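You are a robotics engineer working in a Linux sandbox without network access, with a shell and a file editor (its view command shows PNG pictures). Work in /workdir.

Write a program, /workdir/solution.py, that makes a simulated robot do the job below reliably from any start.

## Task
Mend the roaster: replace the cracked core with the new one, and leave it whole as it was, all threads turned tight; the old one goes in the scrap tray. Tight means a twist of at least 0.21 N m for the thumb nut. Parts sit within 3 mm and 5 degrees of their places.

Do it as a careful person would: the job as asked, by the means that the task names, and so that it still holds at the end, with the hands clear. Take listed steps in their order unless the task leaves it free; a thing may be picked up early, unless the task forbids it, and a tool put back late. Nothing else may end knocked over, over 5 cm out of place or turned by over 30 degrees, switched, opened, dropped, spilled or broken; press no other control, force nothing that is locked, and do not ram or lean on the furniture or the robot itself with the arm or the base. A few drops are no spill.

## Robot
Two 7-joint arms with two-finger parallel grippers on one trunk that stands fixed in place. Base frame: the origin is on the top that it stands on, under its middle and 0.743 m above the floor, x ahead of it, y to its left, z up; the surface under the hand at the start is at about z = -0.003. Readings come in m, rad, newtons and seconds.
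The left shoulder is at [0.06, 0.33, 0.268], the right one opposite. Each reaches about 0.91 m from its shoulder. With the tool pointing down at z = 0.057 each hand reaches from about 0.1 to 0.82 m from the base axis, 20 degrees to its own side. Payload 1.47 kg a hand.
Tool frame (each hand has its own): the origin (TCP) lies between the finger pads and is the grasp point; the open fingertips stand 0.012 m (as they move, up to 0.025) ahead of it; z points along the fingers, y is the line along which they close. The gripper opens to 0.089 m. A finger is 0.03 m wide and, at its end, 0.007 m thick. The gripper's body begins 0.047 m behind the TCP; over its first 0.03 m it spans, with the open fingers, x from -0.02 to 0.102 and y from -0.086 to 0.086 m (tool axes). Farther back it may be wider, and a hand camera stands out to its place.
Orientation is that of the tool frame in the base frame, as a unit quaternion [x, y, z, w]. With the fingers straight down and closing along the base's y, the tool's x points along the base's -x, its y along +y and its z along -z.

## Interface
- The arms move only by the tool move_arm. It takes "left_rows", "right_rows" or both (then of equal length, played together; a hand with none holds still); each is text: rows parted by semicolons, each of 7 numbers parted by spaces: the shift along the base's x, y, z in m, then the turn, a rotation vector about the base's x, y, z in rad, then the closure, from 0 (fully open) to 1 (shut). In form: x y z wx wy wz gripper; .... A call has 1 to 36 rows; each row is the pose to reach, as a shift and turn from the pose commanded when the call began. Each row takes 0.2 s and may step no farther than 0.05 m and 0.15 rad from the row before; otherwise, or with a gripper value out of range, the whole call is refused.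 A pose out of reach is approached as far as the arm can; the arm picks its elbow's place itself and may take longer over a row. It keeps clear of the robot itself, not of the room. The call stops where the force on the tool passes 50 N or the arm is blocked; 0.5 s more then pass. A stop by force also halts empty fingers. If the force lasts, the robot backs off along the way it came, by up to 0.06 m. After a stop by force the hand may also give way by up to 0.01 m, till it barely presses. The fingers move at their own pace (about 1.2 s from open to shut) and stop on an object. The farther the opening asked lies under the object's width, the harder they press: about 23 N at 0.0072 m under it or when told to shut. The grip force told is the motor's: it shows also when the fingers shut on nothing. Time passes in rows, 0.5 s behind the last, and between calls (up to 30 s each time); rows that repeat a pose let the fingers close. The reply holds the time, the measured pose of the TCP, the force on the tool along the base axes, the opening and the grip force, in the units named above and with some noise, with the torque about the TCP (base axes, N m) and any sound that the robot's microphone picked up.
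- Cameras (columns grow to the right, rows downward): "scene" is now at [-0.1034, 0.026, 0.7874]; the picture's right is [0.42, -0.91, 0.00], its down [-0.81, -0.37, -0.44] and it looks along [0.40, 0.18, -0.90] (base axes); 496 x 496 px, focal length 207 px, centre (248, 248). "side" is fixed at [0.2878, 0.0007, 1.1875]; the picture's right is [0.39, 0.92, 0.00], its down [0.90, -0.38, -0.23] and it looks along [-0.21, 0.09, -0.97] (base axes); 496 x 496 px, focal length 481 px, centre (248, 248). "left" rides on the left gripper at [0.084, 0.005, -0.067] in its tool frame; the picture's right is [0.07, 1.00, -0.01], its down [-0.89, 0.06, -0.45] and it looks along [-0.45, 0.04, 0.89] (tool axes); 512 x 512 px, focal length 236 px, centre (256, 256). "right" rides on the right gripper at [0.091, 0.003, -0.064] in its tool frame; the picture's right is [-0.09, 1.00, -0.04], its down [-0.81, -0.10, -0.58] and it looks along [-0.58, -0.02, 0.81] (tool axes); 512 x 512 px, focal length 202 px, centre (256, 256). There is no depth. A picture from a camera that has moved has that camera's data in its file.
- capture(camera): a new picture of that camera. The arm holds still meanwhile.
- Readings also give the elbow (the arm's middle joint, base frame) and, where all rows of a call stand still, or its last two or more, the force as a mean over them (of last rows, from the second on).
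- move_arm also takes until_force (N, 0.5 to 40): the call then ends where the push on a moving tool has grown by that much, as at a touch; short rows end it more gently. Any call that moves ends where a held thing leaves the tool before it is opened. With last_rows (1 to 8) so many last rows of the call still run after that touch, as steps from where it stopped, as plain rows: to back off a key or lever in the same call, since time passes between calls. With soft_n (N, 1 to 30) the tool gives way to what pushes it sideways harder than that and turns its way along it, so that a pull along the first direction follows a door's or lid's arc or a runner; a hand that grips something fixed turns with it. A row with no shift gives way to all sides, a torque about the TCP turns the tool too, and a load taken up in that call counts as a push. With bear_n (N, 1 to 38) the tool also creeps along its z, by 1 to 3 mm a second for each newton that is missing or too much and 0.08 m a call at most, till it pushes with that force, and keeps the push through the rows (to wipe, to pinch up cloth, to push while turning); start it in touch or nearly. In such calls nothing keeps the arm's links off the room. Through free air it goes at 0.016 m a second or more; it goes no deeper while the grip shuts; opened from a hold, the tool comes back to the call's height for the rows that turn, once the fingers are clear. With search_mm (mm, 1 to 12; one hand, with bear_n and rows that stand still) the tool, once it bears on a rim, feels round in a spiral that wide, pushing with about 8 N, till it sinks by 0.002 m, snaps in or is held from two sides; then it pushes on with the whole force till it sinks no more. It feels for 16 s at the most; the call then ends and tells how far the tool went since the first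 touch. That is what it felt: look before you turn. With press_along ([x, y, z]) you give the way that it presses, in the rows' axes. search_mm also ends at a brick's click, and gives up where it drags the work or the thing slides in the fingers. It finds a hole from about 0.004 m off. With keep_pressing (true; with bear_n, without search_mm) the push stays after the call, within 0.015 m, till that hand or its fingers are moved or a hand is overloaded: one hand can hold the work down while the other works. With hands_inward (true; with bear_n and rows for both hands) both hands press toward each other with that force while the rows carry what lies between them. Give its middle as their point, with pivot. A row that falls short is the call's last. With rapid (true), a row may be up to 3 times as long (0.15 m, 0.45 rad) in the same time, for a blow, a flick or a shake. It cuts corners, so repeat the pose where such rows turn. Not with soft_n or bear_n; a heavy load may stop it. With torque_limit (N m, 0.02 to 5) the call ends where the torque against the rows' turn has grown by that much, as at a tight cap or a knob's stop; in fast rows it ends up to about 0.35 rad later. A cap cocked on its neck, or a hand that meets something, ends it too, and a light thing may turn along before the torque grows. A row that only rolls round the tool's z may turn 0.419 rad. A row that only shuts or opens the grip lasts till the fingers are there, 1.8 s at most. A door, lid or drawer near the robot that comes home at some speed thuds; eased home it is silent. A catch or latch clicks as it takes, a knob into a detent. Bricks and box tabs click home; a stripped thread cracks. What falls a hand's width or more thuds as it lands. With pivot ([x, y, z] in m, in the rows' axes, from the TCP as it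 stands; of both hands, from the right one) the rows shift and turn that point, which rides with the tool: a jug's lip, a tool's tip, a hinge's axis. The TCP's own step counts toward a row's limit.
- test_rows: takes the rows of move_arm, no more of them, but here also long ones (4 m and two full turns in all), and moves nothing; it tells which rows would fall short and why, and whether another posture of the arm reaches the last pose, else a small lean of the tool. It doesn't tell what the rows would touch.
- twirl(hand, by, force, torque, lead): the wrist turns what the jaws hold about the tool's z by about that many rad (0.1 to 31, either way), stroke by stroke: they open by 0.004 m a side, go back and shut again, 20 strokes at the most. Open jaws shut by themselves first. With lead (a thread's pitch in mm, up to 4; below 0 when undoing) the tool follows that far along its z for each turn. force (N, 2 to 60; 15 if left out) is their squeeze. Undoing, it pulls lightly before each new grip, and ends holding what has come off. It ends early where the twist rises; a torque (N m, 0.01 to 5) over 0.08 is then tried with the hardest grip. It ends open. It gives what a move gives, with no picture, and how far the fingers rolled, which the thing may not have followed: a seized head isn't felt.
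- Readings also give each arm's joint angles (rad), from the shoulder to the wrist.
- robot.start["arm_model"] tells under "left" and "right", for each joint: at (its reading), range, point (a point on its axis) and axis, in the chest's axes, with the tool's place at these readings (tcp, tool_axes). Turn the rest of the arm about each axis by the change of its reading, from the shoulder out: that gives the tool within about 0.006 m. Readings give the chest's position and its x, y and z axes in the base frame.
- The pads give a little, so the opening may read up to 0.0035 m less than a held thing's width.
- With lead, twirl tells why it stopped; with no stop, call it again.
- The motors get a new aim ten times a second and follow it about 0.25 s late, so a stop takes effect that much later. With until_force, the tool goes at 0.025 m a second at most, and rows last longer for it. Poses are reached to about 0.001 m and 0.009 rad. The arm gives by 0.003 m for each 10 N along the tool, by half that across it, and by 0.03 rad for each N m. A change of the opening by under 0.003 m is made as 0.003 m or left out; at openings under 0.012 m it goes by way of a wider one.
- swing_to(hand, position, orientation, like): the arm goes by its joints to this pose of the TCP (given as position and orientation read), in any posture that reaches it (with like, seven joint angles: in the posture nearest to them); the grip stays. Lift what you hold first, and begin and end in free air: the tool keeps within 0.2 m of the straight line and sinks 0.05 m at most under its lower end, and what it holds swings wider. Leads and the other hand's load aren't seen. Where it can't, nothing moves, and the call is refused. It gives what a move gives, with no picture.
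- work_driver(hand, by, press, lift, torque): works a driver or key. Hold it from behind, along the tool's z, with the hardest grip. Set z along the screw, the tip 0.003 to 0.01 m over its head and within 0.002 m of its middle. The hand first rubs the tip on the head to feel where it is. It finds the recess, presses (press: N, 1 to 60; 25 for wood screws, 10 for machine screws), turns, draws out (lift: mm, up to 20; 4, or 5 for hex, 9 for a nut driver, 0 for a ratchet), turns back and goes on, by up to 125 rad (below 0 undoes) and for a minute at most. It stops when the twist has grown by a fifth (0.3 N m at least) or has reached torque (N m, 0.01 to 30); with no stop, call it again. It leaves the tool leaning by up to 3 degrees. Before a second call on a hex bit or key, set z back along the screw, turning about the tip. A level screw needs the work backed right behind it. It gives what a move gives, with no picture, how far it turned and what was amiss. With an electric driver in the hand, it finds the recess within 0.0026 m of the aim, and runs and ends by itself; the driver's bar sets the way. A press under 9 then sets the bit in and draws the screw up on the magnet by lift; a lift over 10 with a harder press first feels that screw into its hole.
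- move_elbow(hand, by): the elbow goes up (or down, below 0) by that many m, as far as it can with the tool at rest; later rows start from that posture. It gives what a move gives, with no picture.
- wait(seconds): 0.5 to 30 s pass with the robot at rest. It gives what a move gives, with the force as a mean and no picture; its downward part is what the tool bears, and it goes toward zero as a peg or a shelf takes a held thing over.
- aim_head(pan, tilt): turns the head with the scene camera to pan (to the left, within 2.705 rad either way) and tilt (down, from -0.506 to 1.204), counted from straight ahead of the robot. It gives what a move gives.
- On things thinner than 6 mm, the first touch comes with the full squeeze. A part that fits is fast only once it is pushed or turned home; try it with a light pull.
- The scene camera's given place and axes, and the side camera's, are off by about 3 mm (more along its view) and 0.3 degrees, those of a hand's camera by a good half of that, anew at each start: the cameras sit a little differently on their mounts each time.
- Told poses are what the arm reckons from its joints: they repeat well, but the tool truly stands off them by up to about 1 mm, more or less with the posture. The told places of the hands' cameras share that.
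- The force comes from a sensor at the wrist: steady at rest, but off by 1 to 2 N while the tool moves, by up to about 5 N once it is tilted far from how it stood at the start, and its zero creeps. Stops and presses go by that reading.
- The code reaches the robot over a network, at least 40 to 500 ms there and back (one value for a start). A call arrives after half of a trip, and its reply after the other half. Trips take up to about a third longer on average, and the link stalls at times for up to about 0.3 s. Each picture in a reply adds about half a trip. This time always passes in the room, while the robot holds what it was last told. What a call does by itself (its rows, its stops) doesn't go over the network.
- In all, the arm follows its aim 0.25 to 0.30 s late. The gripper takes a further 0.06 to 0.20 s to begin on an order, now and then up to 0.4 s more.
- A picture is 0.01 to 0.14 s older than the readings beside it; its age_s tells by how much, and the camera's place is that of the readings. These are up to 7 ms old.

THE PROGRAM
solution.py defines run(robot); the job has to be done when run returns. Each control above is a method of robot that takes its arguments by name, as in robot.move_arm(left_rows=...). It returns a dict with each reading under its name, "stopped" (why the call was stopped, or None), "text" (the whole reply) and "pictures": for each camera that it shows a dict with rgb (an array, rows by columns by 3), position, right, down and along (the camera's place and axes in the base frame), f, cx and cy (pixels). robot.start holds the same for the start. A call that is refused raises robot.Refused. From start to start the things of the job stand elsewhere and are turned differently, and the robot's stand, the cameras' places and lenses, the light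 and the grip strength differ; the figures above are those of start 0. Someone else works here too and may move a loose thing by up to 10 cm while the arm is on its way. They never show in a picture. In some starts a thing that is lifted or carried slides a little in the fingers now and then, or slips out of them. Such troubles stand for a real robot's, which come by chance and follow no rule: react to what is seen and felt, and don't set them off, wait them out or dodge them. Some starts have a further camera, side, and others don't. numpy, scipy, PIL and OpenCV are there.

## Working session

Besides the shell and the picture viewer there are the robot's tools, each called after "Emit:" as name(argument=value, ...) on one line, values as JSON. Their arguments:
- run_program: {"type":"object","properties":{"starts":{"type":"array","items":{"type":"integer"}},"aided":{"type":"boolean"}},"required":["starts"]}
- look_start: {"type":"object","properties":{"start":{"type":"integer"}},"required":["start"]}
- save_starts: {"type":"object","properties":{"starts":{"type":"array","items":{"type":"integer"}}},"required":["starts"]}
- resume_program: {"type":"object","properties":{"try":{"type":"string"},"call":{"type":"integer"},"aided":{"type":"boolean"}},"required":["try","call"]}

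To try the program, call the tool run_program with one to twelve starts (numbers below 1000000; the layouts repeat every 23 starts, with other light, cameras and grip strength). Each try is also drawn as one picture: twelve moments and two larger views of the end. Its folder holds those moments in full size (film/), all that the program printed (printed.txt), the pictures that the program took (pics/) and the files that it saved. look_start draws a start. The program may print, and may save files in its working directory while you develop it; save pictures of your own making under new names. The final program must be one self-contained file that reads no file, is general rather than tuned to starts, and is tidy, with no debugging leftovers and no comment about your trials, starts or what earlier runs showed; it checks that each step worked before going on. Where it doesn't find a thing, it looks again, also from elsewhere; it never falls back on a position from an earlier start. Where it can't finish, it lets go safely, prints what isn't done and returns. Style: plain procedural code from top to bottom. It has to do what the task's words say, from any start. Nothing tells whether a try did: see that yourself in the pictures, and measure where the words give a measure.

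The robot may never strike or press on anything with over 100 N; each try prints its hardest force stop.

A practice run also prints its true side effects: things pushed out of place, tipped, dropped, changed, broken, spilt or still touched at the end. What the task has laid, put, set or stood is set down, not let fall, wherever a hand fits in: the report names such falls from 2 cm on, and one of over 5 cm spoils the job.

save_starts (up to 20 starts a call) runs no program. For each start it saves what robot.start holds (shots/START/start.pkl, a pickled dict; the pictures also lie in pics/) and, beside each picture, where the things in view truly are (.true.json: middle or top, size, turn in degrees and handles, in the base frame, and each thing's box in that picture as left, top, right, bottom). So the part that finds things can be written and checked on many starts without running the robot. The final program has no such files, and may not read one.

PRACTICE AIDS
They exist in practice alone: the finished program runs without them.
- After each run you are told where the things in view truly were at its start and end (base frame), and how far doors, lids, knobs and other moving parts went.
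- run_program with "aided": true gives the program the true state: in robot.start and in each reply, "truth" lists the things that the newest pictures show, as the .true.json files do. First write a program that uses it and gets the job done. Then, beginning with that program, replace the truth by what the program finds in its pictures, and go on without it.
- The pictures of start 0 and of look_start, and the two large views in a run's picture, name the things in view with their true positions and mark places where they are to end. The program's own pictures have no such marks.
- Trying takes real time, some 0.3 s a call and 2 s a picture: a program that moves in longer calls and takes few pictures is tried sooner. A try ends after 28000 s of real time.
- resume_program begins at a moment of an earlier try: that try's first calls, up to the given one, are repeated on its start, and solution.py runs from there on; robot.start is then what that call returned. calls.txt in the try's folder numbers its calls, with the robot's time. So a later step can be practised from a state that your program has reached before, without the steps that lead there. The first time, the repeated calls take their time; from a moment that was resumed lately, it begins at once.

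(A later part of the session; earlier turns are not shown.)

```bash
#   berth   the room that it wants round its axis on the table
''')
open('src/35_parts.py','w').write(s)

s=open('src/36_fitting.py').read()
s=s.replace('''        place, axes = pose_of(name)
        local = (trail - place)''','''        place, axes = pose_of(name, view)
        local = (trail - place)''')
s=s.replace('''    for radius, foot, top, x in kind_of(name)["walls"]:
        if apart(eye, [x, 0]) > 1.15 * radius:
            for way in (1, -1):
                angle = bearing(eye - [x, 0, 0]) + way * np.arccos(radius / apart(eye, [x, 0]))
                limb = radius * heading(angle) + [x, 0, 0]
''','''    for radius, foot, top in kind_of(name)["walls"]:
        if apart(eye, UP) > 1.15 * radius:
            for way in (1, -1):
                limb = radius * heading(bearing(eye) + way * np.arccos(radius / apart(eye, UP)))
''')
a=s.index('def calibrate'); b=s.index('def is_round')
s=s[:a]+'''def calibrate(view):
    """Correct a hand camera's place by where it shows the wide open fingers."""
    arm = ARMS[view["camera"]]
    rows = np.vstack([FINGER_EDGES, FINGER_EDGES * [1, -1, 1, 1, -1, 1]])
    rows = np.c_[view["tcp"] + rows[:, :3] @ view["tool"].T, rows[:, 3:] @ view["tool"].T]
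    share, change, _ = settle([(view, rows)], [0.0022] * 3 + [0] * 4, view["tool"], view["tcp"])
    if share > 0.68:
        arm["mounts"].append(arm["mount"] - change[:3])
        view["position"] += view["tool"] @ (np.median(arm["mounts"], axis=0) - arm["mount"])
        arm["mount"] = np.median(arm["mounts"], axis=0)


'''+s[b:]
a=s.index('def find('); b=s.index('def places_round')
s=s[:a]+'''def find(names, views, places, growth=0.0, least=0.6):
    """Look for parts that stand upright at any of some places; True where they are seen."""
    before = best = dict(THINGS), STATE["scale"]
    for name in set(names) - set(THINGS):
        set_pose(name, STATE["scale"] * np.array(PARTS[name][1]), np.eye(3), "seated" if names[1:] else "loose")
    supposed, scores = dict(THINGS), likeness(names, views, places)
    for _ in range(6):
        if scores.max() < 0.15:
            break
        place = places[scores.argmax()]
        scores[apart(places.T, place) < 0.015] = -1
        move_model(names, place, about(UP * bearing(pose_of(names[0])[1][:, 0])))
        fit(names, views, level_spread(names, 0.004, turn=0, growth=growth), least=0.0)
        if not is_round(names):
            move_model(names, pose_of(names[0])[0], best_turn(names, views))
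        share = fit(names, views, level_spread(names, 0.002, rise=0.001, growth=growth), least=0.0)
        if share >= least and likeness(names, views, pose_of(names[0])[0][None]) > 0.15:
            least, best = share, (dict(THINGS), STATE["scale"])
        THINGS.update(supposed)
        STATE["scale"] = before[1]
    THINGS.clear()
    THINGS.update(best[0])
    STATE["scale"] = best[1]
    return best is not before


'''+s[b:]
open('src/36_fitting.py','w').write(s)

s=open('src/30_pictures.py').read()
s=s.replace('''                    mount=arm["mount"], position=''','''                    position=''')
s=s.replace('''"balls": robot_balls(camera)}''','''"balls": robot_balls(camera),
            "arms": {hand: dict(arm) for hand, arm in ARMS.items()}}''')
s=s.replace('''        robot += covered(''','''        if arm["gap"] > FULL_GAP - 0.0004 and len(arm["mounts"]) < 5:
            calibrate(view)
        robot += covered(''')
open('src/30_pictures.py','w').write(s)
s=open('src/40_room.py').read()
s=s.replace('3) < 0.22)','3) < 0.38)')
s=s.replace('for x, y, _, half_length, half_width, radius, foot, top in kind_of','for _, _, _, half_length, half_width, radius, foot, top in kind_of').replace('z, x + end, 12)','height, end, 12)').replace('for z in (foot, top) for end','for height in (foot, top) for end')
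open('src/40_room.py','w').write(s)
s=open('src/35_parts.py').read()
s=s.replace("walls=[], cues=[]),\n    \"rod\"","walls=[],\n        cues=[cue((0.098, 0.0), (0.072, 0.03), YELLOWER)]),\n    \"rod\"")
open('src/35_parts.py','w').write(s)
s=open('src/36_fitting.py').read()
s=s.replace('''    for name in names:
        for rows in kind_of(name)["cues"] * bool(apart(pose_of(name)[0], place) < 0.02):
''','''    central = [name for name in names if apart(pose_of(name)[0], place) < 0.02]
    for name in central[central.index("jacket") if "jacket" in central else -1:]:
        for rows in kind_of(name)["cues"]:
''').replace('''look like the parts standing there."""''','''look like the topmost parts standing there."""''')
open('src/36_fitting.py','w').write(s)
E
cat > src/50_looking.py <<'E'


# ----------------------------------------------------------- looking about

YAWS = np.linspace(-np.pi, np.pi, 16, endpoint=False)


def view_plan(target, height, shift=0.0):
    """A plan that brings a hand's camera over a place, and then sideways by a shift."""
    columns = np.vstack([np.c_[centres[0], radii + 0.03][:UPPER_ARM] for centres, radii in map(arm_balls, ARMS)])
    ways, costs = [], []
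    for tool in map(pointing_down, YAWS):
        for back in (-0.05, 0.03):
            middle = at_height(target, height) + back * tool[:, 0]
            ways.append([(middle + way * shift / 2 * tool[:, 1], tool) for way in (1, -1)])
            eye = middle + tool @ ARMS["left"]["eye"]
            costs.append(0.03 * meets_balls(eye, (target - eye) / np.linalg.norm(target - eye), columns))
    costs = costs + STATE["dice"].uniform(0, 0.004, len(ways))
    plans = [best_plan(hand, ways, outfit_of(hand), costs=costs, tries=200) for hand in ARMS]
    return max(filter(None, plans), key=lambda plan: plan["score"], default=None)


def seek(what, spotted, wanted):
    """Look at the most wanted places of the table in turn, until a picture shows the thing."""
    wanted = np.float32(wanted * STATE["top"] * (STATE["clutter"] > -0.1))
    for _ in range(12):
        target = grid_at(STATE["table"]).reshape(-1, 3)[cv2.GaussianBlur(wanted, (0, 0), 12).argmax()]
        distances = apart(GRID.T, target).T
        wanted[distances < 0.12] *= 0.4
        plan = view_plan(target, 0.26) or view_plan(target, 0.36)
        if plan:
            travel(plan)
            view = look(plan["hand"])
            if spotted(view):
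                return
            wanted[np.isfinite(flat_tones(view, STATE["table"])[..., 0]) & (distances < 0.22)] *= 0.1
    raise Setback(f"the {what} is nowhere to be seen")


def vacant(name, places):
    """Those of some places on the table where no other part is known to stand."""
    keep = sample(STATE["top"], (places[:, 1::-1] - GRID[0, 0, ::-1]) / CELL) > 0
    for other in set(THINGS) - {name}:
        keep &= np.linalg.norm(places - pose_of(other)[0], axis=1) > 0.02
    return places[keep]


def take_stock(view):
    """Map what a picture shows; True once the tray and the new core are both known."""
    if "tray" not in STATE:
        spot_tray(view)
    if "new core" not in THINGS:
        find(["new core"], [view], vacant("new core", grid_at(STATE["table"])[STATE["top"]][::2]))
    add_to_map(view)
    return "tray" in STATE and "new core" in THINGS


def measure_roaster():
    """Take the roaster's size and the table's height from two pictures side by side."""
    whole = parts_that_are("seated")
    for height in (0.27, 0.31, 0.35):
        plan = view_plan(on_part("base", UP * 0.17), height, 0.1)
        if plan is None:
            continue
        travel(plan)
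        views = [look(plan["hand"])]
        move(plan["hand"], *plan["way"][1])
        views.append(look(plan["hand"]))
        if (fit(whole, views, level_spread(whole, 0.004, 0.02, 0.003, 0.01), least=0.6) >= 0.6
                or find(whole, views[1:], places_round(pose_of("base")[0], 0.13, 0.004))):
            if fit(whole, views, level_spread(whole, 0.001, 0.01, 0.003, 0.015), least=0.65) >= 0.65:
                STATE["table"] = SHAPES["table"][0][-1] = pose_of("base")[0][2]
                return views
    raise Setback("the roaster cannot be made out from near by")


def survey(robot):
    """Find the table, the roaster, the new core and the tray."""
    for hand in ARMS:
        as_view(hand, robot.start["pictures"][hand])
    views = [as_view("scene", robot.start["pictures"]["scene"])]
    outside = [name for name in PARTS if "core" not in name]
    for pan in (0.0, 0.9, -0.9, 2.2, -2.2):
        call("aim_head", pan=pan, tilt=1.2)
        views.append(look("scene"))
        if find(outside, views[-2:], places_round(UP * STATE["table"], 0.7, 0.008), growth=0.04):
            break
    else:
        raise Setback("the roaster is nowhere to be seen")
    set_out_room(*fit_table(views))
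    for view in views:
        take_stock(view)
    if not [take_stock(view) for view in measure_roaster()][-1]:
        near = np.exp(-(apart(GRID.T, 0.15 * STATE["back"]).T / 0.6) ** 2)
        seek("new core" if "tray" in STATE else "scrap tray", take_stock, (1.05 - STATE["seen"]) * near)


def recheck_roaster(views, detail):
    """Correct the roaster's pose, then that of one of its parts; True where it has stayed put."""
    seated, before = parts_that_are("seated"), pose_of(detail)[0]
    if fit(seated, views, level_spread(seated, 0.0015, 0.012, 0.001), least=0.55) < 0.55:
        places = places_round(pose_of("base")[0], 0.13, 0.004)
        if not find(seated, views[-1:], places):
            seek("roaster", lambda view: find(seated, [view], places), nearness(pose_of("base")[0]))
        return False
    fit([detail], views, level_spread([detail], 0.0007, 0.01), least=0.6)
    return apart(before, pose_of(detail)[0]) < 0.012


def nearness(place):
    return np.exp(-apart(GRID.T, place).T / 0.1)


def recheck_part(name, views):
    """Correct the pose of a part that is to be picked up; True where it has stayed put."""
    if THINGS[name]["where"] == "seated":
        return recheck_roaster(views, name)
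    before = pose_of(name)[0]
    if fit([name], views, level_spread([name], 0.003, 0.04, 0.001), least=0.6) < 0.6:
        if not find([name], views[-1:], vacant(name, places_round(before, 0.15, 0.003))):
            relocate(name)
            return False
        return len(views) == 1 and apart(before, pose_of(name)[0]) < 0.012
    return apart(before, pose_of(name)[0]) < 0.012


def recheck_hold(name, view):
    """Correct how a part sits in the fingers."""
    arm, turn = ARMS[view["camera"]], 0.0 if is_round([name]) else 0.008
    pads = arm["position"] + 0.018 * arm["tool"][:, 2]
    pitch = 0.004 if PARTS[name][0] in ("nut", "lid") else 0.03
    for spread in ([0.0004, 0.0003, 0.002, 0.004, pitch, turn, 0], [0.003, 0.0005, 0.005, 0.01, 0.12, turn, 0]):
        if fit([name], [view], spread, arm["tool"], pads, least=0.62) >= 0.62:
            return True
    return False


def relocate(name):
    """Find a part again that has fallen or has been moved."""
    before = at_height(pose_of(name)[0], STATE["table"])
    del THINGS[name]

    def spotted(view):
        middle = at_height(view["tcp"], STATE["table"])
        return find([name], [view], vacant(name, places_round(middle, 0.28, 0.003)))

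    seek(name, spotted, nearness(before))
E
cat > src/60_handling.py <<'E'


# ---------------------------------------------------------------- handling

FACET = np.pi / 6
# The ways to take each kind of part, best first: the hand's lean and, on a thread, its stroke.
STYLES = {"nut": [(0.0, 10 * FACET), (0.0, 8 * FACET), (0.0, 6 * FACET), (0.0, 4 * FACET),
                  (0.22, 4 * FACET), (0.42, 4 * FACET), (0.48, 2 * FACET)]}
PLAIN_STYLES = [(0.0, 0.0), (0.25, 0.0), (0.45, 0.0)]


def nominal_hold(name, lean, end):
    """A part's pose in the tool's frame when it is taken with a lean, from one end."""
    kind, tool = kind_of(name), pointing_down(end, lean)
    aside, above = STATE["scale"] * np.array(kind["grip"])
    tips = np.array([0.02 * lean, 0.0, tip_reach(STATE["scale"] * kind["width"])])
    spot = UP * (above + (0.015 - tips[0]) * np.sin(lean)) - aside * heading(end)
    return tips - spot @ tool, tool.T


def hold_of(name):
    return THINGS[name]["place"], THINGS[name]["axes"]


def hand_pose(hold, place, yaw):
    """The tool's pose that has a held part upright at a place."""
    tool = about(UP * yaw) @ hold[1].T
    return place - tool @ hold[0], tool


def parking_spots(name, hands):
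    """Some bare places for a part within reach of the hands, each with its drawback."""
    berth = kind_of(name)["berth"]
    room = np.minimum(depth_in(STATE["bare"]) + 0.015, STATE["clutter"])
    room = np.minimum(room, block_distances(grid_at(-0.4), obstacles(("table", name))).min(2))
    score = np.minimum(room - berth, 0.0) * 4 + np.minimum(room - berth, 0.03)
    score -= 0.1 * np.abs(apart(GRID.T, pose_of("base")[0]).T - 0.15 - berth)
    for hand in ARMS:
        reach = apart(GRID.T, ARMS[hand]["shoulder"]).T
        score -= np.maximum(0.18 - reach, 0) + (hand in hands) * np.maximum(np.abs(reach - 0.43) - 0.18, 0)
    score[room < 0.75 * berth] = -np.inf
    spots = []
    while len(spots) < 6 and score.max() > -np.inf:
        cell = np.unravel_index(score.argmax(), score.shape)
        spots.append((at_height(GRID[cell], STATE["table"]), -0.3 * score[cell]))
        score[apart(GRID.T, GRID[cell]).T < 0.07] = -np.inf
    return spots


def plan_at(hand, name, hold, where, stroke=0.0):
    """A plan to take a part where it is, or to put it: seated, in the tray, aside or midway."""
    yaws, skip, rise = YAWS, ["table", name], 0.09
    if where == "seated":
        spots, skip = [(seat_of(name), 0.0)], parts_that_are("seated")
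        rise = max(0.06, on_part("base", UP * 0.205)[2] - seat_of(name)[2])
        turns = {"yoke": [0.0], "core": np.add.outer([0, np.pi], [-0.8, -0.5, -0.25, 0.25, 0.5, 0.8]).ravel()}
        yaws = bearing(pose_of("base")[1][:, 0]) + np.array(turns.get(PARTS[name][0], YAWS))
    elif where == "loose":
        spots = [(pose_of(name)[0], 0.0)]
        yaws = YAWS if is_round([name]) else [bearing(pose_of(name)[1][:, 0])]
    elif where == "tray":
        spots, skip = [(STATE["tray"], 0.0)], ["table", "tray"]
    else:
        spots, yaws = parking_spots(name, [hand] if where == "aside" else list(ARMS)), YAWS[::2]
    choices = [(spot, yaw, cost) for spot, cost in spots for yaw in yaws
               if 0.12 < apart(spot, ARMS[hand]["shoulder"]) < 0.8]
    turns = np.linspace(0, stroke, 5) if stroke and where == "seated" else [0.0]
    ways = [[hand_pose(hold, spot + UP * rise, yaw)] + [hand_pose(hold, spot, yaw + turn) for turn in turns]
            for spot, yaw, _ in choices]
    plan = ways and best_plan(hand, ways, hand_balls(hand, kind_of(name)["opening"]), skip,
                              np.array([choice[2] for choice in choices]))
    if not plan:
        return None
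    spot, yaw, _ = choices[plan["index"]]
    return {**plan, "hold": hold, "spot": spot, "yaw": yaw, "rise": rise, "stroke": stroke, "where": where}


def plans_at(name, where, way=1):
    """For the best style that serves at a place, the plans of each hand, best first."""
    for lean, stroke in STYLES.get(PARTS[name][0], PLAIN_STYLES) if where == "seated" else PLAIN_STYLES:
        plans = [plan_at(hand, name, nominal_hold(name, lean, end), where, way * stroke)
                 for hand in ARMS for end in ([0.0] if is_round([name]) else [0.0, np.pi])]
        if any(plans):
            return sorted(filter(None, plans), key=lambda plan: -plan["score"])
    raise Setback(f"no hand can get at the {name}")


def choose_grip(name, goal):
    """A plan to take a part so that it can go straight to its goal, or else midway between the arms."""
    here = THINGS[name]["where"]
    if goal == "seated":
        for ending in plans_at(name, goal, -1):
            plan = plan_at(ending["hand"], name, ending["hold"], here, -ending["stroke"])
            if plan:
                return plan, goal
        return plans_at(name, here)[0], "midway"
    plans = plans_at(name, here)
    for plan in plans:
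        if plan_at(plan["hand"], name, plan["hold"], goal):
            return plan, goal
    return plans[0], "midway"


def reach_for(name, plan):
    """Put the open fingers round a part; False where it has turned out to be elsewhere."""
    hand, kind = plan["hand"], kind_of(name)
    if abs(ARMS[hand]["gap"] - kind["opening"]) > 0.003:
        move(hand, gap=kind["opening"])
    travel(plan)
    views, over = [], STATE["scale"] * (kind["solids"][-1][-1] - kind["grip"][1]) + 0.014
    for _ in range(2):
        views.append(look(hand))
        if not recheck_part(name, views):
            return False
        yaw = plan["yaw"] if is_round([name]) else bearing(pose_of(name)[1][:, 0])
        if abs(wrapped(yaw - plan["yaw"])) > 0.2:
            return False
        move(hand, *hand_pose(plan["hold"], pose_of(name)[0] + UP * over, yaw))
    target = hand_pose(plan["hold"], pose_of(name)[0], yaw)[0]
    if lower(hand, ARMS[hand]["position"][2] - target[2], 0.004):
        if ARMS[hand]["position"][2] > target[2] + 0.003:
            raise Setback(f"the fingers met something above the {name}")
        move(hand, ARMS[hand]["position"] + UP * 0.001)
    set_pose(name, pose_of(name)[0], about(UP * yaw))
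    return True


def pick(name, goal):
    """Take a part up; gives the plan that was used and the place that the part can go to."""
    for _ in range(4):
        plan, next_place = choose_grip(name, goal)
        hand = plan["hand"]
        if reach_for(name, plan):
            break
    else:
        raise Setback(f"the {name} is never where it was last seen")
    move(hand, gap=0.0)
    if not grips(hand, name):
        raise Setback(f"the fingers did not close on the {name}")
    if plan["where"] == "seated" and plan["stroke"]:
        unscrew(name, plan)
    set_pose(name, *pose_of(name), hand)
    THINGS[name]["place"][1] = 0.0
    lift(name, plan)
    return plan, next_place


def lift(name, plan):
    """Draw a part straight up, gently while it is in its seat."""
    hand, start = plan["hand"], ARMS[plan["hand"]]["position"]
    if plan["where"] == "seated":
        if move(hand, start + UP * (kind_of(name)["entry"] + 0.004), step=0.003, until_force=9.0)["stopped"]:
            raise Setback(f"the {name} sticks in its seat")
    move(hand, start + UP * plan["rise"], step=0.02)


def let_go(name, plan, where):
    hand = plan["hand"]
    set_pose(name, *pose_of(name), where)
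    move(hand, gap=kind_of(name)["opening"])
    move(hand, ARMS[hand]["position"] + UP * 0.065, step=0.02)


def set_down(name, plan):
    """Stand a held part on the table or in the tray."""
    hand, spot = plan["hand"], plan["spot"]
    view = look(hand)
    recheck_hold(name, view)
    if plan["where"] == "tray":
        if not spot_tray(view):
            seek("scrap tray", spot_tray, nearness(spot))
            return False
        if apart(STATE["tray"], spot) > 0.02:
            return False
    move(hand, *hand_pose(hold_of(name), spot + UP * 0.04, plan["yaw"]))
    touched = lower(hand, pose_of(name)[0][2] - spot[2] - 0.005, 0.004) or lower(hand, 0.012)
    if not touched or pose_of(name)[0][2] > spot[2] + 0.007:
        STATE["bare"] &= apart(GRID.T, spot).T > 0.04
        raise Setback(f"the {name} did not come down where it should")
    set_pose(name, at_height(pose_of(name)[0], spot[2]), about(UP * plan["yaw"]))
    let_go(name, plan, "loose")
    recheck_part(name, [look(hand)])
    return True


def insert(name, plan, proud):
    """Line a held part up with its seat and lower it in, feeling round where it rests on a rim."""
    hand, kind = plan["hand"], kind_of(name)
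    views, entry = [], STATE["scale"] * kind["entry"]

    def line_up(offset=0.0):
        yaw = plan["yaw"] if is_round([name]) else bearing(pose_of("base")[1][:, 0])
        move(hand, *hand_pose(hold_of(name), at_height(seat_of(name) + offset, pose_of(name)[0][2]), yaw))

    def height():
        return pose_of(name)[0][2] - seat_of(name)[2]

    for next_height in (entry + 0.022, entry + 0.004):
        views.append(look(hand))
        if not recheck_hold(name, views[-1]):
            raise Setback(f"the {name} sits askew in the fingers")
        if not recheck_roaster(views, PARTS[name][2]):
            move(hand, ARMS[hand]["position"] + UP * (plan["rise"] - height()), step=0.02)
            return False
        line_up()
        if lower(hand, height() - next_height, 0.005):
            raise Setback(f"the {name} met something above its seat")
    for x, y in ((0, 0), (1, 0), (-1, 0), (0.5, 0.9), (-0.5, -0.9), (-0.5, 0.9), (0.5, -0.9), (2, 0), (-2, 0)):
        line_up(about(UP * plan["yaw"]) @ [x, y, 0] * kind["play"])
        if lower(hand, height() + 0.004) and height() < proud:
            return True
        move(hand, ARMS[hand]["position"] + UP * 0.003)
    raise Setback(f"the {name} does not go into its seat")


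def sits_right(name, views):
    """Whether pictures show a part down in its seat."""
    rest = [other for other in parts_that_are("seated") if other != name]
    fit(rest, views, level_spread(rest, 0.001, 0.01, 0.001))
    share = fit([name], views, level_spread([name], 0.0015, 0.01, 0.002))
    return share >= 0.55 and np.linalg.norm(pose_of(name)[0] - seat_of(name)) < 0.003


def refit(name, plan):
    """Put a held part in its seat, and see that it is there."""
    if not insert(name, plan, THREAD_START + 0.0015 if plan["stroke"] else 0.002):
        return False
    if plan["stroke"]:
        screw_on(name, plan)
    let_go(name, plan, "seated")
    if not sits_right(name, [look(plan["hand"])]):
        raise Setback(f"the {name} does not sit right")
    return True


def bring(name, goal):
    """Get a part to its goal: aside, the tray, or seated."""
    for _ in range(3):
        taken, place = pick(name, goal)
        for _ in range(4):
            plan = plan_at(taken["hand"], name, hold_of(name), place, -taken["stroke"])
            if plan is None:
                place = "midway"
                continue
            travel(plan)
            if refit(name, plan) if place == "seated" else set_down(name, plan):
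                break
        else:
            raise Setback(f"the {name} cannot be put down")
        if place == goal or goal == "aside":
            return
    raise Setback(f"the {name} cannot be brought to its place")
E
cat > src/70_nuts.py <<'E'


# -------------------------------------------------------------- thumb nuts

LEAD = 0.001 / (2 * np.pi)  # m for each rad
THREAD_START = 0.0065       # how far above its seat a nut takes to the thread
TIGHT, FIRM = 0.24, 0.33    # N m: the least twist that counts, and the one aimed at


def turn_rows(hand, name, plan, angle, rise, shift=0.0):
    """Rows that carry the hand round a nut's axis."""
    arm, upright = ARMS[hand], plan["hold"][1][2, 2] < -0.999
    count = int(np.ceil(abs(angle) / (0.41 if upright else 0.14)))
    spoke = (arm["position"] - pose_of(name)[0]) * (not upright)
    return [[*(about(UP * angle * share) @ spoke - spoke + (UP * rise + shift) * share),
             0.0, 0.0, angle * share, arm["closure"]] for share in np.arange(1, count + 1) / count]


def turn_nut(name, plan, angle, press=0.0, **options):
    """Turn a gripped nut along its thread; gives how far the hand went, and the reply."""
    hand = plan["hand"]
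    before, rolled = bearing(ARMS[hand]["tool"][:, 0]), ARMS[hand]["joints"][6]
    reply = play(hand, turn_rows(hand, name, plan, angle, LEAD * angle - press), **options)
    rolled = SIDE[hand] * (ARMS[hand]["joints"][6] - rolled)
    turned = rolled + wrapped(bearing(ARMS[hand]["tool"][:, 0]) - before - rolled)
    place, axes = pose_of(name)
    set_pose(name, place + UP * LEAD * turned, about(UP * turned) @ axes)
    return turned, reply


def grip_anew(name, plan, turned):
    """Open, go back by what has been turned since the stroke's beginning, and shut again."""
    hand = plan["hand"]
    move(hand, gap=ARMS[hand]["gap"] + 0.009)
    rows = turn_rows(hand, name, plan, -turned, 0.0)
    miss = hand_pose(plan["hold"], pose_of(name)[0], plan["yaw"])[0] - ARMS[hand]["position"] - rows[-1][:3]
    play(hand, turn_rows(hand, name, plan, -turned, 0.0, miss))
    set_pose(name, pose_of(name)[0], about(UP * plan["yaw"]))
    fit([name], [look(hand)], level_spread([name], 0.0004, rise=0.001), least=0.7)
    ARMS[hand]["idle"] = ARMS[hand]["force"][2], ARMS[hand]["moment"][2]
    position = hand_pose(plan["hold"], pose_of(name)[0], plan["yaw"])[0]
    if np.linalg.norm(position - ARMS[hand]["position"]) > 0.0007:
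        move(hand, position)
    move(hand, gap=0.0)
    if not grips(hand, name):
        raise Setback(f"the fingers did not close on the {name}")


def comes_away(hand):
    """Whether a gripped nut follows a light pull."""
    start, force = ARMS[hand]["position"], ARMS[hand]["force"][2]
    for count in (1, 2, 3):
        move(hand, ARMS[hand]["position"] + UP * 0.001, rest=2)
        if ARMS[hand]["force"][2] < min(force, 0.0) - 2.0:
            move(hand, ARMS[hand]["position"] - UP * 0.001 * count)
            return False
    return True


def unscrew(name, plan):
    """Turn a gripped nut until it is off its thread."""
    hand = plan["hand"]
    for _ in range(int(90 / plan["stroke"])):
        turned, _ = turn_nut(name, plan, plan["stroke"])
        place, axes = pose_of(name)
        start = ARMS[hand]["position"]
        if place[2] - seat_of(name)[2] > THREAD_START - 0.001 and comes_away(hand):
            set_pose(name, place + ARMS[hand]["position"] - start, axes)
            return
        grip_anew(name, plan, turned)
    raise Setback(f"the {name} does not come off")


def nip_up(name, plan):
    """Turn a nut on in small steps, feeling the twist; gives the turn and whether it is tight."""
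    hand, turned, twists = plan["hand"], 0.0, []
    while turned > max(plan["stroke"], -1.6):
        turned += turn_nut(name, plan, -0.07, LEAD * -0.07)[0]
        twists.append(ARMS[hand]["moment"][2] - ARMS[hand]["idle"][1])
        if min(twists[-2:]) >= TIGHT and twists[-1] >= FIRM or len(twists) > 5 and max(twists) < 0.12:
            break
    return turned, np.sum(np.array(twists) >= TIGHT) >= min(2, len(twists))


def screw_on(name, plan):
    """Run a nut that rests on the start of its thread down, and tighten it."""
    set_pose(name, *pose_of(name), "seated")
    total = 0.0
    while total > -90:
        turned, reply = turn_nut(name, plan, plan["stroke"], 0.0007 * (total > -7), torque_limit=0.16)
        total += min(turned, -1.0)
        stiff = reply["stopped"] or pose_of(name)[0][2] < seat_of(name)[2] - 0.0005
        grip_anew(name, plan, turned)
        if stiff:
            turned, tight = nip_up(name, plan)
            if tight:
                return
            grip_anew(name, plan, turned)
    raise Setback(f"the {name} does not come tight")
E
cat > src/80_job.py <<'E'


# ----------------------------------------------------------------- the job

STEPS = [("lid", "aside"), ("first nut", "aside"), ("second nut", "aside"), ("yoke", "aside"),
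         ("jacket", "aside"), ("cracked core", "tray"), ("new core", "seated"), ("jacket", "seated"),
         ("yoke", "seated"), ("first nut", "seated"), ("second nut", "seated"), ("lid", "seated")]


def begin(robot):
    """Take in what the robot tells about itself."""
    for store in (STATE, ARMS, THINGS, SHAPES):
        store.clear()
    STATE.update(robot=robot, table=-0.005, scale=1.02, dice=np.random.default_rng(0),
                 clutter=np.ones(GRID.shape[:2], np.float32))
    for hand in SIDE:
        model = robot.start["arm_model"][hand]
        ARMS[hand] = {"shoulder": np.add(robot.start["chest position"], model["point"][0]),
                      "range": np.transpose(model["range"]), "closure": 0.0, "mount": np.zeros(3), "mounts": []}
    take_in(robot.start)
    for hand, arm in ARMS.items():
        arm["eye"] = (robot.start["pictures"][hand]["position"] - arm["position"]) @ arm["tool"]


def do_step(name, goal):
    if name == "cracked core":
        set_pose(name, seat_of(name), np.eye(3), "seated")
    bring(name, goal)


def run(robot):
    begin(robot)
    survey(robot)
    for name, goal in STEPS:
        do_step(name, goal)
E
cat > dev/trace.py <<'E'


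# ---- development tracing
import pickle as _pk, time as _tm, builtins as _bi, traceback as _tb
_LOG = open('log.txt', 'w', buffering=1)
def print(*a): _bi.print(*a, file=_LOG)
_N = [0, _tm.process_time(), 0]
def _fmt(v, p=4): return np.array2string(np.array(v), precision=p, suppress_small=True, max_line_width=300, separator=',').replace(' ', '')
_plain_call = call
def _state(): return dict(STATE={k: v for k, v in STATE.items() if k != 'robot'}, ARMS=ARMS, THINGS=THINGS, SHAPES=SHAPES)
def call(control, **a):
    cpu = _tm.process_time() - _N[1]
    try: r = _plain_call(control, **a)
    except Setback as e:
        print('#  REFUSED', e); raise
    finally: _N[1] = _tm.process_time()
    _N[0] += 1; _N[2] = r.get('t') or _N[2]
    h = a.get('hand') or a.get('camera') or ('left' if 'left_rows' in a else 'right')
    ex = {k: v for k, v in r.items() if not k.startswith(('left_', 'right_', 'chest', 'head ', 'left joints', 'right joints', 'stopped', 'stops so', 'hardest')) and k not in ('text', 'pictures', 'truth', 't', 'taken')}
    op = {k: v for k, v in a.items() if k not in ('hand', 'camera', 'left_rows', 'right_rows', 'position', 'orientation', 'like')}
    s = f"#{_N[0]} {_N[2]} {control[:5]} {h[0]}" + (f" cpu{cpu:.1f}" if cpu > 2 else '')
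    if h in ARMS and control != 'capture':
        A = ARMS[h]
        s += f" {_fmt(A['position'])} y{bearing(A['tool'][:,0]):.2f} F{_fmt(A['force'],1)} Mz{A['moment'][2]} g{A['gap']}/{A['squeeze']:.0f}"
        if 'like' in a: s += f" q{_fmt(A['joints'],2)} dq{np.abs(A['joints']-a['like']).max():.2f}"
    st = r['stopped'] or ''
    print(s, ' '.join(f'{k[:5]}={v}' for k, v in op.items()), 'TOUCH' if 'as much as' in st else 'TORQUE' if 'torque grew' in st else st, ex or '')
    if r.get('pictures'):
        d = {k: v for k, v in r.items() if k != 'text'}
        d['pictures'] = {c: {k: (cv2.imencode('.png', v)[1] if k == 'rgb' else v) for k, v in p.items()} for c, p in r['pictures'].items()}
        d.update(ARMS=ARMS, THINGS=THINGS, SHAPES=SHAPES, scale=STATE['scale'], table=STATE['table'])
        _pk.dump(d, open('c%03d.pkl' % _N[0], 'wb'))
        if 'truth' in r: STATE['truth'] = r['truth']
    return r
_TN = {'base': 'roaster base', 'jacket': 'roaster jacket', 'yoke': 'clamp yoke', 'lid': 'roaster lid', 'first nut': 'thumb nut', 'second nut': 'thumb nut'}
def _err(name):
    ts = [t for t in STATE.get('truth', []) if t['name'] == _TN.get(name, name) and 'centre' in t]
    if not ts or name not in THINGS: return ''
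    p = pose_of(name)[0]; t = min(ts, key=lambda t: apart(t['centre'], p))
    if name == 'base': return f"true {t['centre'][:2]} {t['yaw']} z{(p[2]-t['foot_top_z'][0])*1000:.1f}"
    return f"err{_fmt((p - at_height(t['centre'], t['foot_top_z'][0])) * 1000, 1)} tilt {t['tilt']}/{np.degrees(np.arccos(min(1,pose_of(name)[1][2,2]))):.1f}"
_plain_fit, _plain_find, _deep = fit, find, [0]
def fit(names, views, *a, **k):
    p = pose_of(names[0])[0]; sh = _plain_fit(names, views, *a, **k)
    if not _deep[0]: print(f"   fit {names[0]}{'+' * (len(names) > 1)} {THINGS[names[0]]['where']} {sh:.2f} d{_fmt((pose_of(names[0])[0] - p) * 1000, 1)}", _err(names[0]))
    return sh
def find(names, views, *a, **k):
    _deep[0] += 1
    try: r = _plain_find(names, views, *a, **k)
    finally: _deep[0] -= 1
    print(f"   find {names[0]} {r}", _fmt(pose_of(names[0])[0]) if r else '', _err(names[0]))
    return r
_plain_travel = travel
def travel(plan):
    print('  plan', plan['hand'], plan.get('where'), f"room {plan['room']:.3f}", *(['lean %.2f stroke %.1f' % (np.arccos(min(1, -plan['hold'][1][2, 2])), plan['stroke']), _fmt(plan['spot'], 3)] if 'hold' in plan else []))
    return _plain_travel(plan)
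_plain_step = do_step
def do_step(name, goal):
    k = STEPS.index((name, goal)); _pk.dump(_state(), open('step%02d.pkl' % k, 'wb'))
    print(f"== STEP {k} {name} {goal} after call {_N[0]} t {_N[2]} scale {STATE['scale']:.4f} table {STATE['table']:.4f}")
    if k >= _STOP: raise SystemExit
    return _plain_step(name, goal)
_plain_run = run
def run(robot):
    try:
        if _RESUME:
            d = _pk.load(open(_RESUME[0] + '/step%02d.pkl' % _RESUME[1], 'rb')); _N[0] = _RESUME[2]
            for k in d: globals()[k].update(d[k])
            STATE['robot'] = robot
            for step in STEPS[_RESUME[1]:]: do_step(*step)
        else: _plain_run(robot)
        print('== END t', _N[2])
    except SystemExit: pass
    except Exception: print('== CRASH', _tb.format_exc())
E
cat > dev/build.sh <<'E'
#!/bin/bash
# build.sh [stop step] [resume dir] [resume step] ; extra code from $EXTRA
cd /workdir
R=None
if [ -n "$2" ]; then N=$(grep "== STEP $3 " runs/$2/log.txt | sed 's/.*after call \([0-9]*\).*/\1/'); R="('/workdir/runs/$2', $3, $N)"; echo resume call $N; fi
( cat src/*.py dev/trace.py $EXTRA; echo "_STOP, _RESUME = ${1:-99}, $R" ) > solution.py
python3 -m pyflakes solution.py 2>/dev/null | grep -v redefinition; python3 -m py_compile solution.py
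E
chmod +x dev/build.sh; dev/build.sh 2; rm -f dev/aid.py dev/e?.py dev/lib0.py dev/carve.py
```

```text
(no output)
```

Emit:
run_program(starts=[3], aided=true)

```text
start 3: the program ran to its end; ended at 187 s after 106 calls; force stops 0; side effects: none; picture: runs/017_start3/film.png
truly, at the start (base frame, m): roaster base middle [0.187, -0.129, 0.091], turned -65.0 degrees; new core middle [0.052, 0.123, 0.061], turned -75.0 degrees; roaster jacket middle [0.193, -0.127, 0.111], turned -65.0 degrees; clamp yoke middle [0.193, -0.127, 0.167], turned -65.0 degrees; roaster lid middle [0.193, -0.127, 0.205], turned -65.0 degrees; thumb nut middle [0.16, -0.059, 0.181], turned -65.0 degrees; thumb nut middle [0.225, -0.194, 0.181], turned -65.0 degrees; scrap tray top [0.157, -0.508, 0.001], turned -80.0 degrees; leaflet middle [0.451, -0.252, 0.122], turned -97.0 degrees; scrap tray middle [0.157, -0.508, 0.011], turned -80.0 degrees
truly, at the end (base frame, m): roaster base middle [0.187, -0.129, 0.091], turned -65.0 degrees; new core middle [0.052, 0.123, 0.061], turned -75.0 degrees; roaster jacket middle [0.193, -0.127, 0.111], turned -65.0 degrees; clamp yoke middle [0.193, -0.127, 0.167], turned -65.0 degrees; roaster lid middle [-0.016, -0.165, 0.016], turned -90.0 degrees; thumb nut middle [0.16, -0.059, 0.181], turned -65.0 degrees; thumb nut middle [0.31, 0.035, 0.005], turned 129.0 degrees; cracked core middle [0.193, -0.127, 0.091], turned -65.0 degrees; scrap tray top [0.157, -0.508, 0.001], turned -80.0 degrees; wire basket middle [0.492, 0.238, 0.061], turned -105.0 degrees; leaflet middle [0.451, -0.252, 0.122], turned -97.0 degrees
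```

```bash
cd /workdir && cat > dev/log.sh <<'E'
#!/bin/bash
# log.sh RUN START [from step] [to step] [width]
awk -v a=${3:--1} -v b=${4:-99} 'BEGIN{k=-1} /^== STEP/{k=$3} k>=a&&k<=b' /workdir/runs/$(printf %03d $1)_start$2/log.txt | grep -v ' captu ' | sed 's/ move_//; s/ *$//; s/hand out of reach, approached as far as the arm can/OOR/' | cut -c1-${5:-170}
E
dev/log.sh 17 3
```

```text
#1 1.7 aim_h r [0.3806,-0.4481,0.3655] y3.14 F[-0.1,0.,0.2] Mz0.0 g0.0889/0 pan=0.0 tilt=1.2
   find base True [0.1943,-0.1265,-0.0051] true [0.187, -0.129] -65.0 z-2.1
   find new core True [0.0553,0.1215,-0.005] err[3.3,-1.5,-2.] tilt 0/0.0
  plan left None room 0.025
#3 7.6 swing r cpu3.6 [0.337,-0.218,0.398] y-2.52 F[-0.2,0.1,-0.2] Mz-0.01 g0.0889/0 q[-0.36,-0.67,0.46,2.05,0.27,1.7,2.56] dq0.01
#4 9.5 swing r [0.1609,-0.0951,0.4246] y-1.88 F[-0.1,-0.2,-0.1] Mz0.0 g0.0889/0 q[0.29,-0.81,0.43,2.03,0.32,1.85,2.58] dq0.03
#5 11.3 swing r [-0.0765,-0.1427,0.4465] y-1.03 F[-0.3,0.3,-0.1] Mz-0.01 g0.0889/0 q[0.87,-1.,0.49,1.95,0.47,2.08,2.43] dq0.07
#6 13.6 swing r [-0.246,-0.2562,0.3941] y-0.54 F[-0.2,0.3,0.1] Mz0.0 g0.0889/0 q[1.22,-1.15,0.71,1.96,0.75,2.08,2.52] dq0.02
#7 15.2 swing l [0.2599,-0.0991,0.2701] y2.75 F[-0.2,0.,0.] Mz0.0 g0.0889/0 q[0.74,-0.01,0.39,1.93,0.,1.22,-2.4] dq0.00
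#9 17.0 l [0.2211,-0.193,0.2696] y2.75 F[-0.2,0.1,-0.1] Mz0.0 g0.0889/0
   fit base+ seated 0.80 d[-1.2,-0.6,2.5] true [0.187, -0.129] -65.0 z0.4
   fit base+ seated 0.80 d[-0.,0.,0.1] true [0.187, -0.129] -65.0 z0.5
== STEP 0 lid aside after call 10 t 17.0 scale 1.0310 table -0.0025
#11 20.0 l [0.2211,-0.1925,0.2694] y2.75 F[-0.1,0.1,-0.] Mz0.0 g0.0441/0
  plan left seated room 0.025 lean 0.00 stroke 0.0 [0.193,-0.127,0.187]
#12 21.3 swing l [0.1934,-0.1271,0.2945] y2.80 F[-0.1,0.,-0.2] Mz0.0 g0.0441/0 q[0.81,-0.01,0.48,1.86,0.01,1.29,-2.2] dq0.01
   fit base+ seated 0.81 d[0.1,0.,-0.1] true [0.187, -0.129] -65.0 z0.4
   fit lid seated 0.90 d[0.1,-0.,0.] err[0.3,-0.1,0.8] tilt 0/0.0
#14 23.0 l [0.1927,-0.1274,0.2592] y2.80 F[-0.2,0.1,0.1] Mz-0.01 g0.0441/0
   fit base+ seated 0.81 d[-0.1,0.,0.1] true [0.187, -0.129] -65.0 z0.5
   fit lid seated 0.89 d[0.1,-0.,0.] err[0.4,-0.2,0.9] tilt 0/0.0
#16 24.7 l [0.1939,-0.127,0.2595] y2.81 F[0.,0.,0.2] Mz-0.01 g0.0441/0
#17 27.0 l [0.1938,-0.1271,0.2341] y2.81 F[0.,0.1,0.1] Mz-0.01 g0.0441/0 until=3.0
#18 28.7 l [0.1939,-0.1272,0.2345] y2.81 F[-0.2,0.2,0.1] Mz0.0 g0.0224/28
#19 30.3 l [0.1939,-0.1269,0.2465] y2.81 F[-0.1,0.1,-0.6] Mz0.01 g0.0224/28 until=9.0
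#20 31.7 l [0.1936,-0.1274,0.2947] y2.81 F[-0.1,0.,-0.5] Mz-0.01 g0.0224/28
  plan left aside room 0.025 lean 0.00 stroke -0.0 [-0.015,-0.165,-0.003]
#21 35.2 swing r [-0.0184,-0.7188,0.2971] y0.94 F[-0.1,0.1,0.2] Mz0.0 g0.0889/0 q[2.44,-1.59,0.79,1.99,1.22,2.28,2.53] dq0.01
#22 37.4 swing l [-0.0135,-0.1651,0.265] y2.36 F[-0.1,0.2,-0.5] Mz0.0 g0.0224/27 q[0.91,0.12,0.85,1.84,-0.1,1.22,-2.13] dq0.00
#23 39.6 swing l [-0.0147,-0.1651,0.1347] y2.36 F[-0.1,0.1,-0.5] Mz0.0 g0.0224/28 q[0.96,0.3,0.81,2.05,-0.28,0.89,-2.] dq0.06
   fit lid left 0.74 d[0.2,-0.3,-0.2] err[0.2,-1.1,0.9] tilt 0/0.2
#25 41.4 l [-0.0156,-0.165,0.0861] y2.37 F[-0.1,-0.1,-0.5] Mz-0.01 g0.0224/28
#26 44.0 l [-0.015,-0.1653,0.0495] y2.37 F[-0.2,0.,-0.5] Mz-0.01 g0.0224/28 until=3.0
#27 45.7 l [-0.015,-0.1659,0.0458] y2.37 F[0.,-0.3,0.3] Mz0.0 g0.0224/28 until=3.0 TOUCH
#28 47.2 l [-0.015,-0.166,0.0458] y2.37 F[0.,0.,0.5] Mz0.0 g0.0224/28 until=3.0 TOUCH
#29 48.6 l [-0.015,-0.166,0.0457] y2.37 F[-0.,0.1,0.2] Mz0.0 g0.0441/0
#30 50.3 l [-0.0146,-0.1649,0.1106] y2.37 F[0.,0.1,0.] Mz-0.02 g0.0441/0
   fit lid loose 0.88 d[-0.,0.1,-0.1] err[0.9,-0.6,0.4] tilt 0/0.0
== STEP 1 first nut aside after call 31 t 50.3 scale 1.0310 table -0.0025
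#32 52.6 l [-0.0147,-0.165,0.1107] y2.37 F[-0.1,0.1,0.1] Mz-0.02 g0.038/0
  plan left seated room 0.025 lean 0.00 stroke 5.2 [0.226,-0.195,0.173]
#33 54.9 swing r [-0.1227,-0.7927,0.2246] y0.99 F[0.,0.1,0.2] Mz-0.01 g0.0889/0 q[2.29,-1.41,1.16,1.82,1.3,1.92,2.54] dq0.02
#34 56.2 swing l [-0.0146,-0.165,0.1908] y2.37 F[-0.3,0.2,0.2] Mz-0.01 g0.038/0 q[0.93,0.2,0.84,1.98,-0.18,1.03,-2.07] dq0.01
#35 58.7 swing l [0.2248,-0.1947,0.2601] y2.41 F[-0.2,0.2,0.2] Mz-0.01 g0.038/0 q[0.99,0.27,0.32,1.63,-0.09,1.26,-2.55] dq0.03
   fit base+ seated 0.82 d[-0.1,-0.,-0.] true [0.187, -0.129] -65.0 z0.5
   fit first nut seated 0.81 d[0.1,0.,0.] err[0.4,-0.9,0.4] tilt 0/0.0
#37 61.1 l [0.2263,-0.1948,0.2279] y2.41 F[-0.2,0.,0.2] Mz0.0 g0.038/0
   fit base+ seated 0.81 d[-0.1,-0.,-0.] true [0.187, -0.129] -65.0 z0.4
   fit first nut seated 0.76 d[0.,-0.1,0.] err[0.3,-1.,0.3] tilt 0/0.0
#39 62.8 l [0.2253,-0.1958,0.2289] y2.41 F[-0.1,0.,0.1] Mz-0.01 g0.038/0
#40 65.3 l [0.2254,-0.1956,0.1992] y2.41 F[-0.1,-0.1,0.3] Mz0.0 g0.038/0 until=3.0
#41 67.0 l [0.2254,-0.1954,0.1992] y2.41 F[0.,0.2,0.4] Mz0.02 g0.0274/28
#42 70.4 l [0.2245,-0.1956,0.2002] y1.36 F[-1.7,0.4,0.5] Mz0.0 g0.027/28
#43 71.6 l [0.2258,-0.1957,0.1999] y1.36 F[-0.8,0.1,0.2] Mz-0.01 g0.0361/0
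#44 75.1 l [0.2251,-0.195,0.2008] y2.41 F[-0.2,0.,0.] Mz-0.01 g0.0361/0
   fit first nut seated 0.83 d[0.,-0.,0.1] err[0.3,-1.,1.3] tilt 0/0.0
#46 77.2 l [0.2252,-0.195,0.2008] y2.41 F[-0.1,0.3,0.3] Mz-0.01 g0.0274/28
#47 80.8 l [0.2248,-0.1953,0.2014] y1.37 F[-0.3,-0.1,0.4] Mz0.02 g0.0274/28
#48 82.0 l [0.2248,-0.1952,0.2013] y1.36 F[-0.2,0.,0.3] Mz0.0 g0.0369/0
#49 85.4 l [0.2255,-0.1949,0.2016] y2.41 F[-0.3,0.2,0.2] Mz0.0 g0.0369/0
   fit first nut seated 0.75 d[0.,0.,-0.2] err[0.3,-1.,1.] tilt 0/0.0
#51 87.3 l [0.2254,-0.1951,0.2018] y2.42 F[-0.6,-0.5,0.3] Mz-0.02 g0.0274/28
#52 90.8 l [0.225,-0.1953,0.2028] y1.37 F[-2.4,-2.1,0.4] Mz-0.03 g0.0274/28
#53 92.0 l [0.2253,-0.195,0.2029] y1.36 F[-0.8,-0.5,0.1] Mz-0.01 g0.0361/0
#54 95.5 l [0.2259,-0.1947,0.2014] y2.41 F[-0.2,0.,0.2] Mz-0.02 g0.0361/0
   fit first nut seated 0.75 d[0.1,-0.,0.] err[0.4,-1.,0.8] tilt 0/0.0
#56 97.0 l [0.2247,-0.1948,0.2027] y2.41 F[-0.3,0.1,0.2] Mz-0.01 g0.0361/0
#57 98.5 l [0.2248,-0.1947,0.2027] y2.41 F[-0.2,0.1,0.3] Mz-0.01 g0.0274/28
#58 101.9 l [0.2247,-0.1948,0.2036] y1.36 F[-0.2,0.1,0.7] Mz0.0 g0.0274/28
#59 103.2 l [0.2247,-0.1948,0.2036] y1.36 F[-0.2,0.2,0.2] Mz-0.01 g0.0361/0
#60 106.7 l [0.2254,-0.1949,0.2024] y2.41 F[-0.4,0.5,0.5] Mz-0.01 g0.0361/0
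   fit first nut seated 0.82 d[0.1,-0.1,0.3] err[0.5,-1.,1.] tilt 0/0.0
#62 108.2 l [0.2258,-0.1954,0.2037] y2.42 F[-0.1,0.4,0.2] Mz0.0 g0.0361/0
#63 109.9 l [0.2256,-0.1956,0.2037] y2.42 F[-0.3,-0.2,0.2] Mz-0.01 g0.0274/27
#64 113.4 l [0.2245,-0.196,0.2043] y1.37 F[-2.2,0.4,0.5] Mz0.01 g0.0274/28
#65 114.8 l [0.2257,-0.1957,0.2046] y1.37 F[-1.,-0.1,0.2] Mz-0.01 g0.0369/0
#66 118.2 l [0.2264,-0.1945,0.2038] y2.42 F[-0.2,0.2,0.1] Mz0.0 g0.0369/0
   fit first nut seated 0.74 d[-0.,0.1,-0.4] err[0.4,-1.,0.4] tilt 0/0.0
#68 120.5 l [0.2234,-0.1945,0.2042] y2.42 F[-0.3,0.1,0.2] Mz-0.01 g0.0369/0
#69 122.0 l [0.2241,-0.1941,0.2041] y2.42 F[0.4,1.3,0.5] Mz0.0 g0.0274/28
#70 125.4 l [0.2249,-0.1936,0.205] y1.38 F[2.9,2.3,0.6] Mz-0.04 g0.0274/28
#71 127.7 l [0.2245,-0.1951,0.2049] y1.37 F[0.2,0.4,0.2] Mz-0.01 g0.0361/0
#72 131.1 l [0.2256,-0.1946,0.2046] y2.41 F[-0.1,0.1,0.1] Mz-0.01 g0.0361/0
   fit first nut seated 0.75 d[0.,-0.,-0.] err[0.4,-1.,0.3] tilt 0/0.0
#74 133.2 l [0.2254,-0.1951,0.2048] y2.42 F[-0.7,-1.,0.2] Mz-0.02 g0.0274/28
#75 136.7 l [0.2249,-0.1952,0.2056] y1.37 F[-2.3,-2.8,0.2] Mz-0.05 g0.0274/28
#76 138.1 l [0.2249,-0.1952,0.2056] y1.37 F[-2.2,-3.5,-1.4] Mz-0.05 g0.0274/28
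#77 139.5 l [0.2249,-0.1952,0.2056] y1.37 F[-1.9,-4.3,-3.] Mz-0.04 g0.0274/28
#78 140.6 l [0.2249,-0.1952,0.2056] y1.37 F[-2.4,-2.7,0.1] Mz-0.04 g0.0274/28
#79 142.0 l [0.2259,-0.1943,0.2055] y1.37 F[-0.9,-0.6,-0.1] Mz0.0 g0.0369/0
#80 145.5 l [0.2246,-0.1947,0.2052] y2.41 F[-0.2,0.3,0.] Mz-0.02 g0.0369/0
   fit first nut seated 0.82 d[0.1,0.,0.1] err[0.5,-1.,1.2] tilt 0/0.0
#82 147.1 l [0.2251,-0.1949,0.2053] y2.42 F[-0.4,0.2,0.3] Mz-0.01 g0.0369/0
#83 148.5 l [0.2258,-0.1957,0.2067] y2.42 F[-0.7,0.3,1.] Mz-0.04 g0.027/28
#84 151.9 l [0.2246,-0.1962,0.2069] y1.37 F[-3.4,0.4,1.1] Mz-0.03 g0.027/28
#85 153.4 l [0.2246,-0.1961,0.2069] y1.37 F[-2.,-3.3,-1.1] Mz-0.03 g0.027/28
#86 154.8 l [0.2246,-0.1961,0.2069] y1.37 F[-1.6,-4.3,-2.7] Mz-0.03 g0.027/28
#87 155.9 l [0.2246,-0.1961,0.2069] y1.37 F[-2.9,0.2,0.8] Mz-0.03 g0.027/28
#88 157.3 l [0.2259,-0.1954,0.2066] y1.37 F[-0.8,0.,0.3] Mz-0.01 g0.0361/0
#89 160.7 l [0.2253,-0.195,0.2061] y2.41 F[-0.5,0.2,0.] Mz-0.01 g0.0361/0
   fit first nut seated 0.71 d[0.1,0.1,0.] err[0.6,-1.,1.1] tilt 0/0.0
#91 162.8 l [0.2253,-0.1951,0.2065] y2.41 F[-0.5,-0.5,0.2] Mz-0.02 g0.027/27
#92 166.3 l [0.2253,-0.195,0.2073] y1.37 F[-1.7,-0.4,0.3] Mz-0.01 g0.027/29
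#93 167.7 l [0.2253,-0.195,0.2081] y1.37 F[-0.8,-0.1,-0.5] Mz-0.01 g0.027/28
#94 169.2 l [0.2254,-0.1952,0.2087] y1.37 F[-0.4,0.2,-0.4] Mz-0.01 g0.027/28
#95 170.6 l [0.2252,-0.1951,0.21] y1.37 F[-0.3,0.2,-0.4] Mz-0.01 g0.027/28
#96 172.4 l [0.2253,-0.195,0.2252] y1.37 F[-0.1,0.,-0.4] Mz-0.01 g0.027/29 until=9.0
#97 173.8 l [0.2249,-0.1947,0.2694] y1.37 F[-0.2,0.2,-0.4] Mz-0.01 g0.027/28
  plan left aside room 0.025 lean 0.01 stroke -5.2 [0.31,0.035,-0.003]
#98 176.2 swing l [0.3101,0.0352,0.1141] y1.57 F[-0.2,0.1,-0.3] Mz-0.01 g0.027/28 q[1.23,-0.1,-0.37,2.51,-0.04,0.73,2.47] dq0.07
   fit first nut left 0.98 d[0.2,-0.,0.] err[0.2,-0.7,0.7] tilt 0/0.2
#100 177.9 l [0.3104,0.0344,0.0632] y1.57 F[-0.1,-0.2,-0.2] Mz-0.01 g0.027/29
#101 180.5 l [0.3103,0.0345,0.0296] y1.57 F[-0.2,-0.2,-0.4] Mz0.0 g0.027/28 until=3.0
#102 182.4 l [0.3104,0.0345,0.024] y1.57 F[-0.3,0.1,0.4] Mz-0.01 g0.027/28 until=3.0 TOUCH
#103 183.7 l [0.3104,0.0345,0.024] y1.57 F[-0.3,0.,0.4] Mz-0.02 g0.027/28 until=3.0 TOUCH
#104 185.1 l [0.3104,0.0345,0.024] y1.57 F[-0.2,0.1,0.3] Mz-0.01 g0.0376/0
#105 186.8 l [0.31,0.0349,0.0897] y1.57 F[-0.3,0.,0.2] Mz-0.01 g0.0376/0
   fit first nut loose 0.84 d[-0.,-0.4,-0.1] err[0.6,-0.8,0.4] tilt 0/0.0
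== STEP 2 second nut aside after call 106 t 186.8 scale 1.0310 table -0.0025
```

```bash
cd /workdir && grep -h -o "stopped in row.*" runs/01[0-5]*/log.txt runs/00*/printed.txt | sed 's/[0-9]\+/N/g' | sort | uniq -c | sort -rn | head -8 | cut -c1-330; grep -h "bear_n" runs/012*/log.txt | cut -c1-330 | head -5
```

```text
      8 stopped in row N (left hand): the force on the tool changed by as much as was asked; the commanded pose now lies on the row's line, as far along as the tool got 
      4 stopped in row N (left hand): the torque grew by the amount asked; the commanded pose is now the measured one 
      3 stopped in row N (left hand): the arm was blocked (forearm on something outside); the commanded pose is now the measured one {"left joints allow a turn about the tool's z of": [N.N, -N.N], 'the left forearm leant on something, up to N N': '', 'hardest press of base, trunk or arm so far': 'N N', 'stops so far': N, 'stoppe
      1 stopped in row N (right hand): the force on the tool passed its limit at N N (the readings are from after the stop); the commanded pose is now the measured one 
      1 stopped in row N (left hand): the arm was blocked; the commanded pose is now the measured one {"left joints allow a turn about the tool's z of": [N.N, -N.N], 'the left forearm leant on something, up to N N': '', 'hardest press of base, trunk or arm so far': 'N N', 'stops so far': N, 'stopped in row N (left hand)': 'the a
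      1 stopped in row N (left hand): the arm was blocked (upper arm on something outside); the commanded pose is now the measured one {"left joints allow a turn about the tool's z of": [N.N, -N.N], 'the left upper arm leant on something, up to N N': '', 'hardest press of base, trunk or arm so far': 'N N', 'stops so far': N, 'stgrep: runs/012*/log.txt: No such file or directory
```

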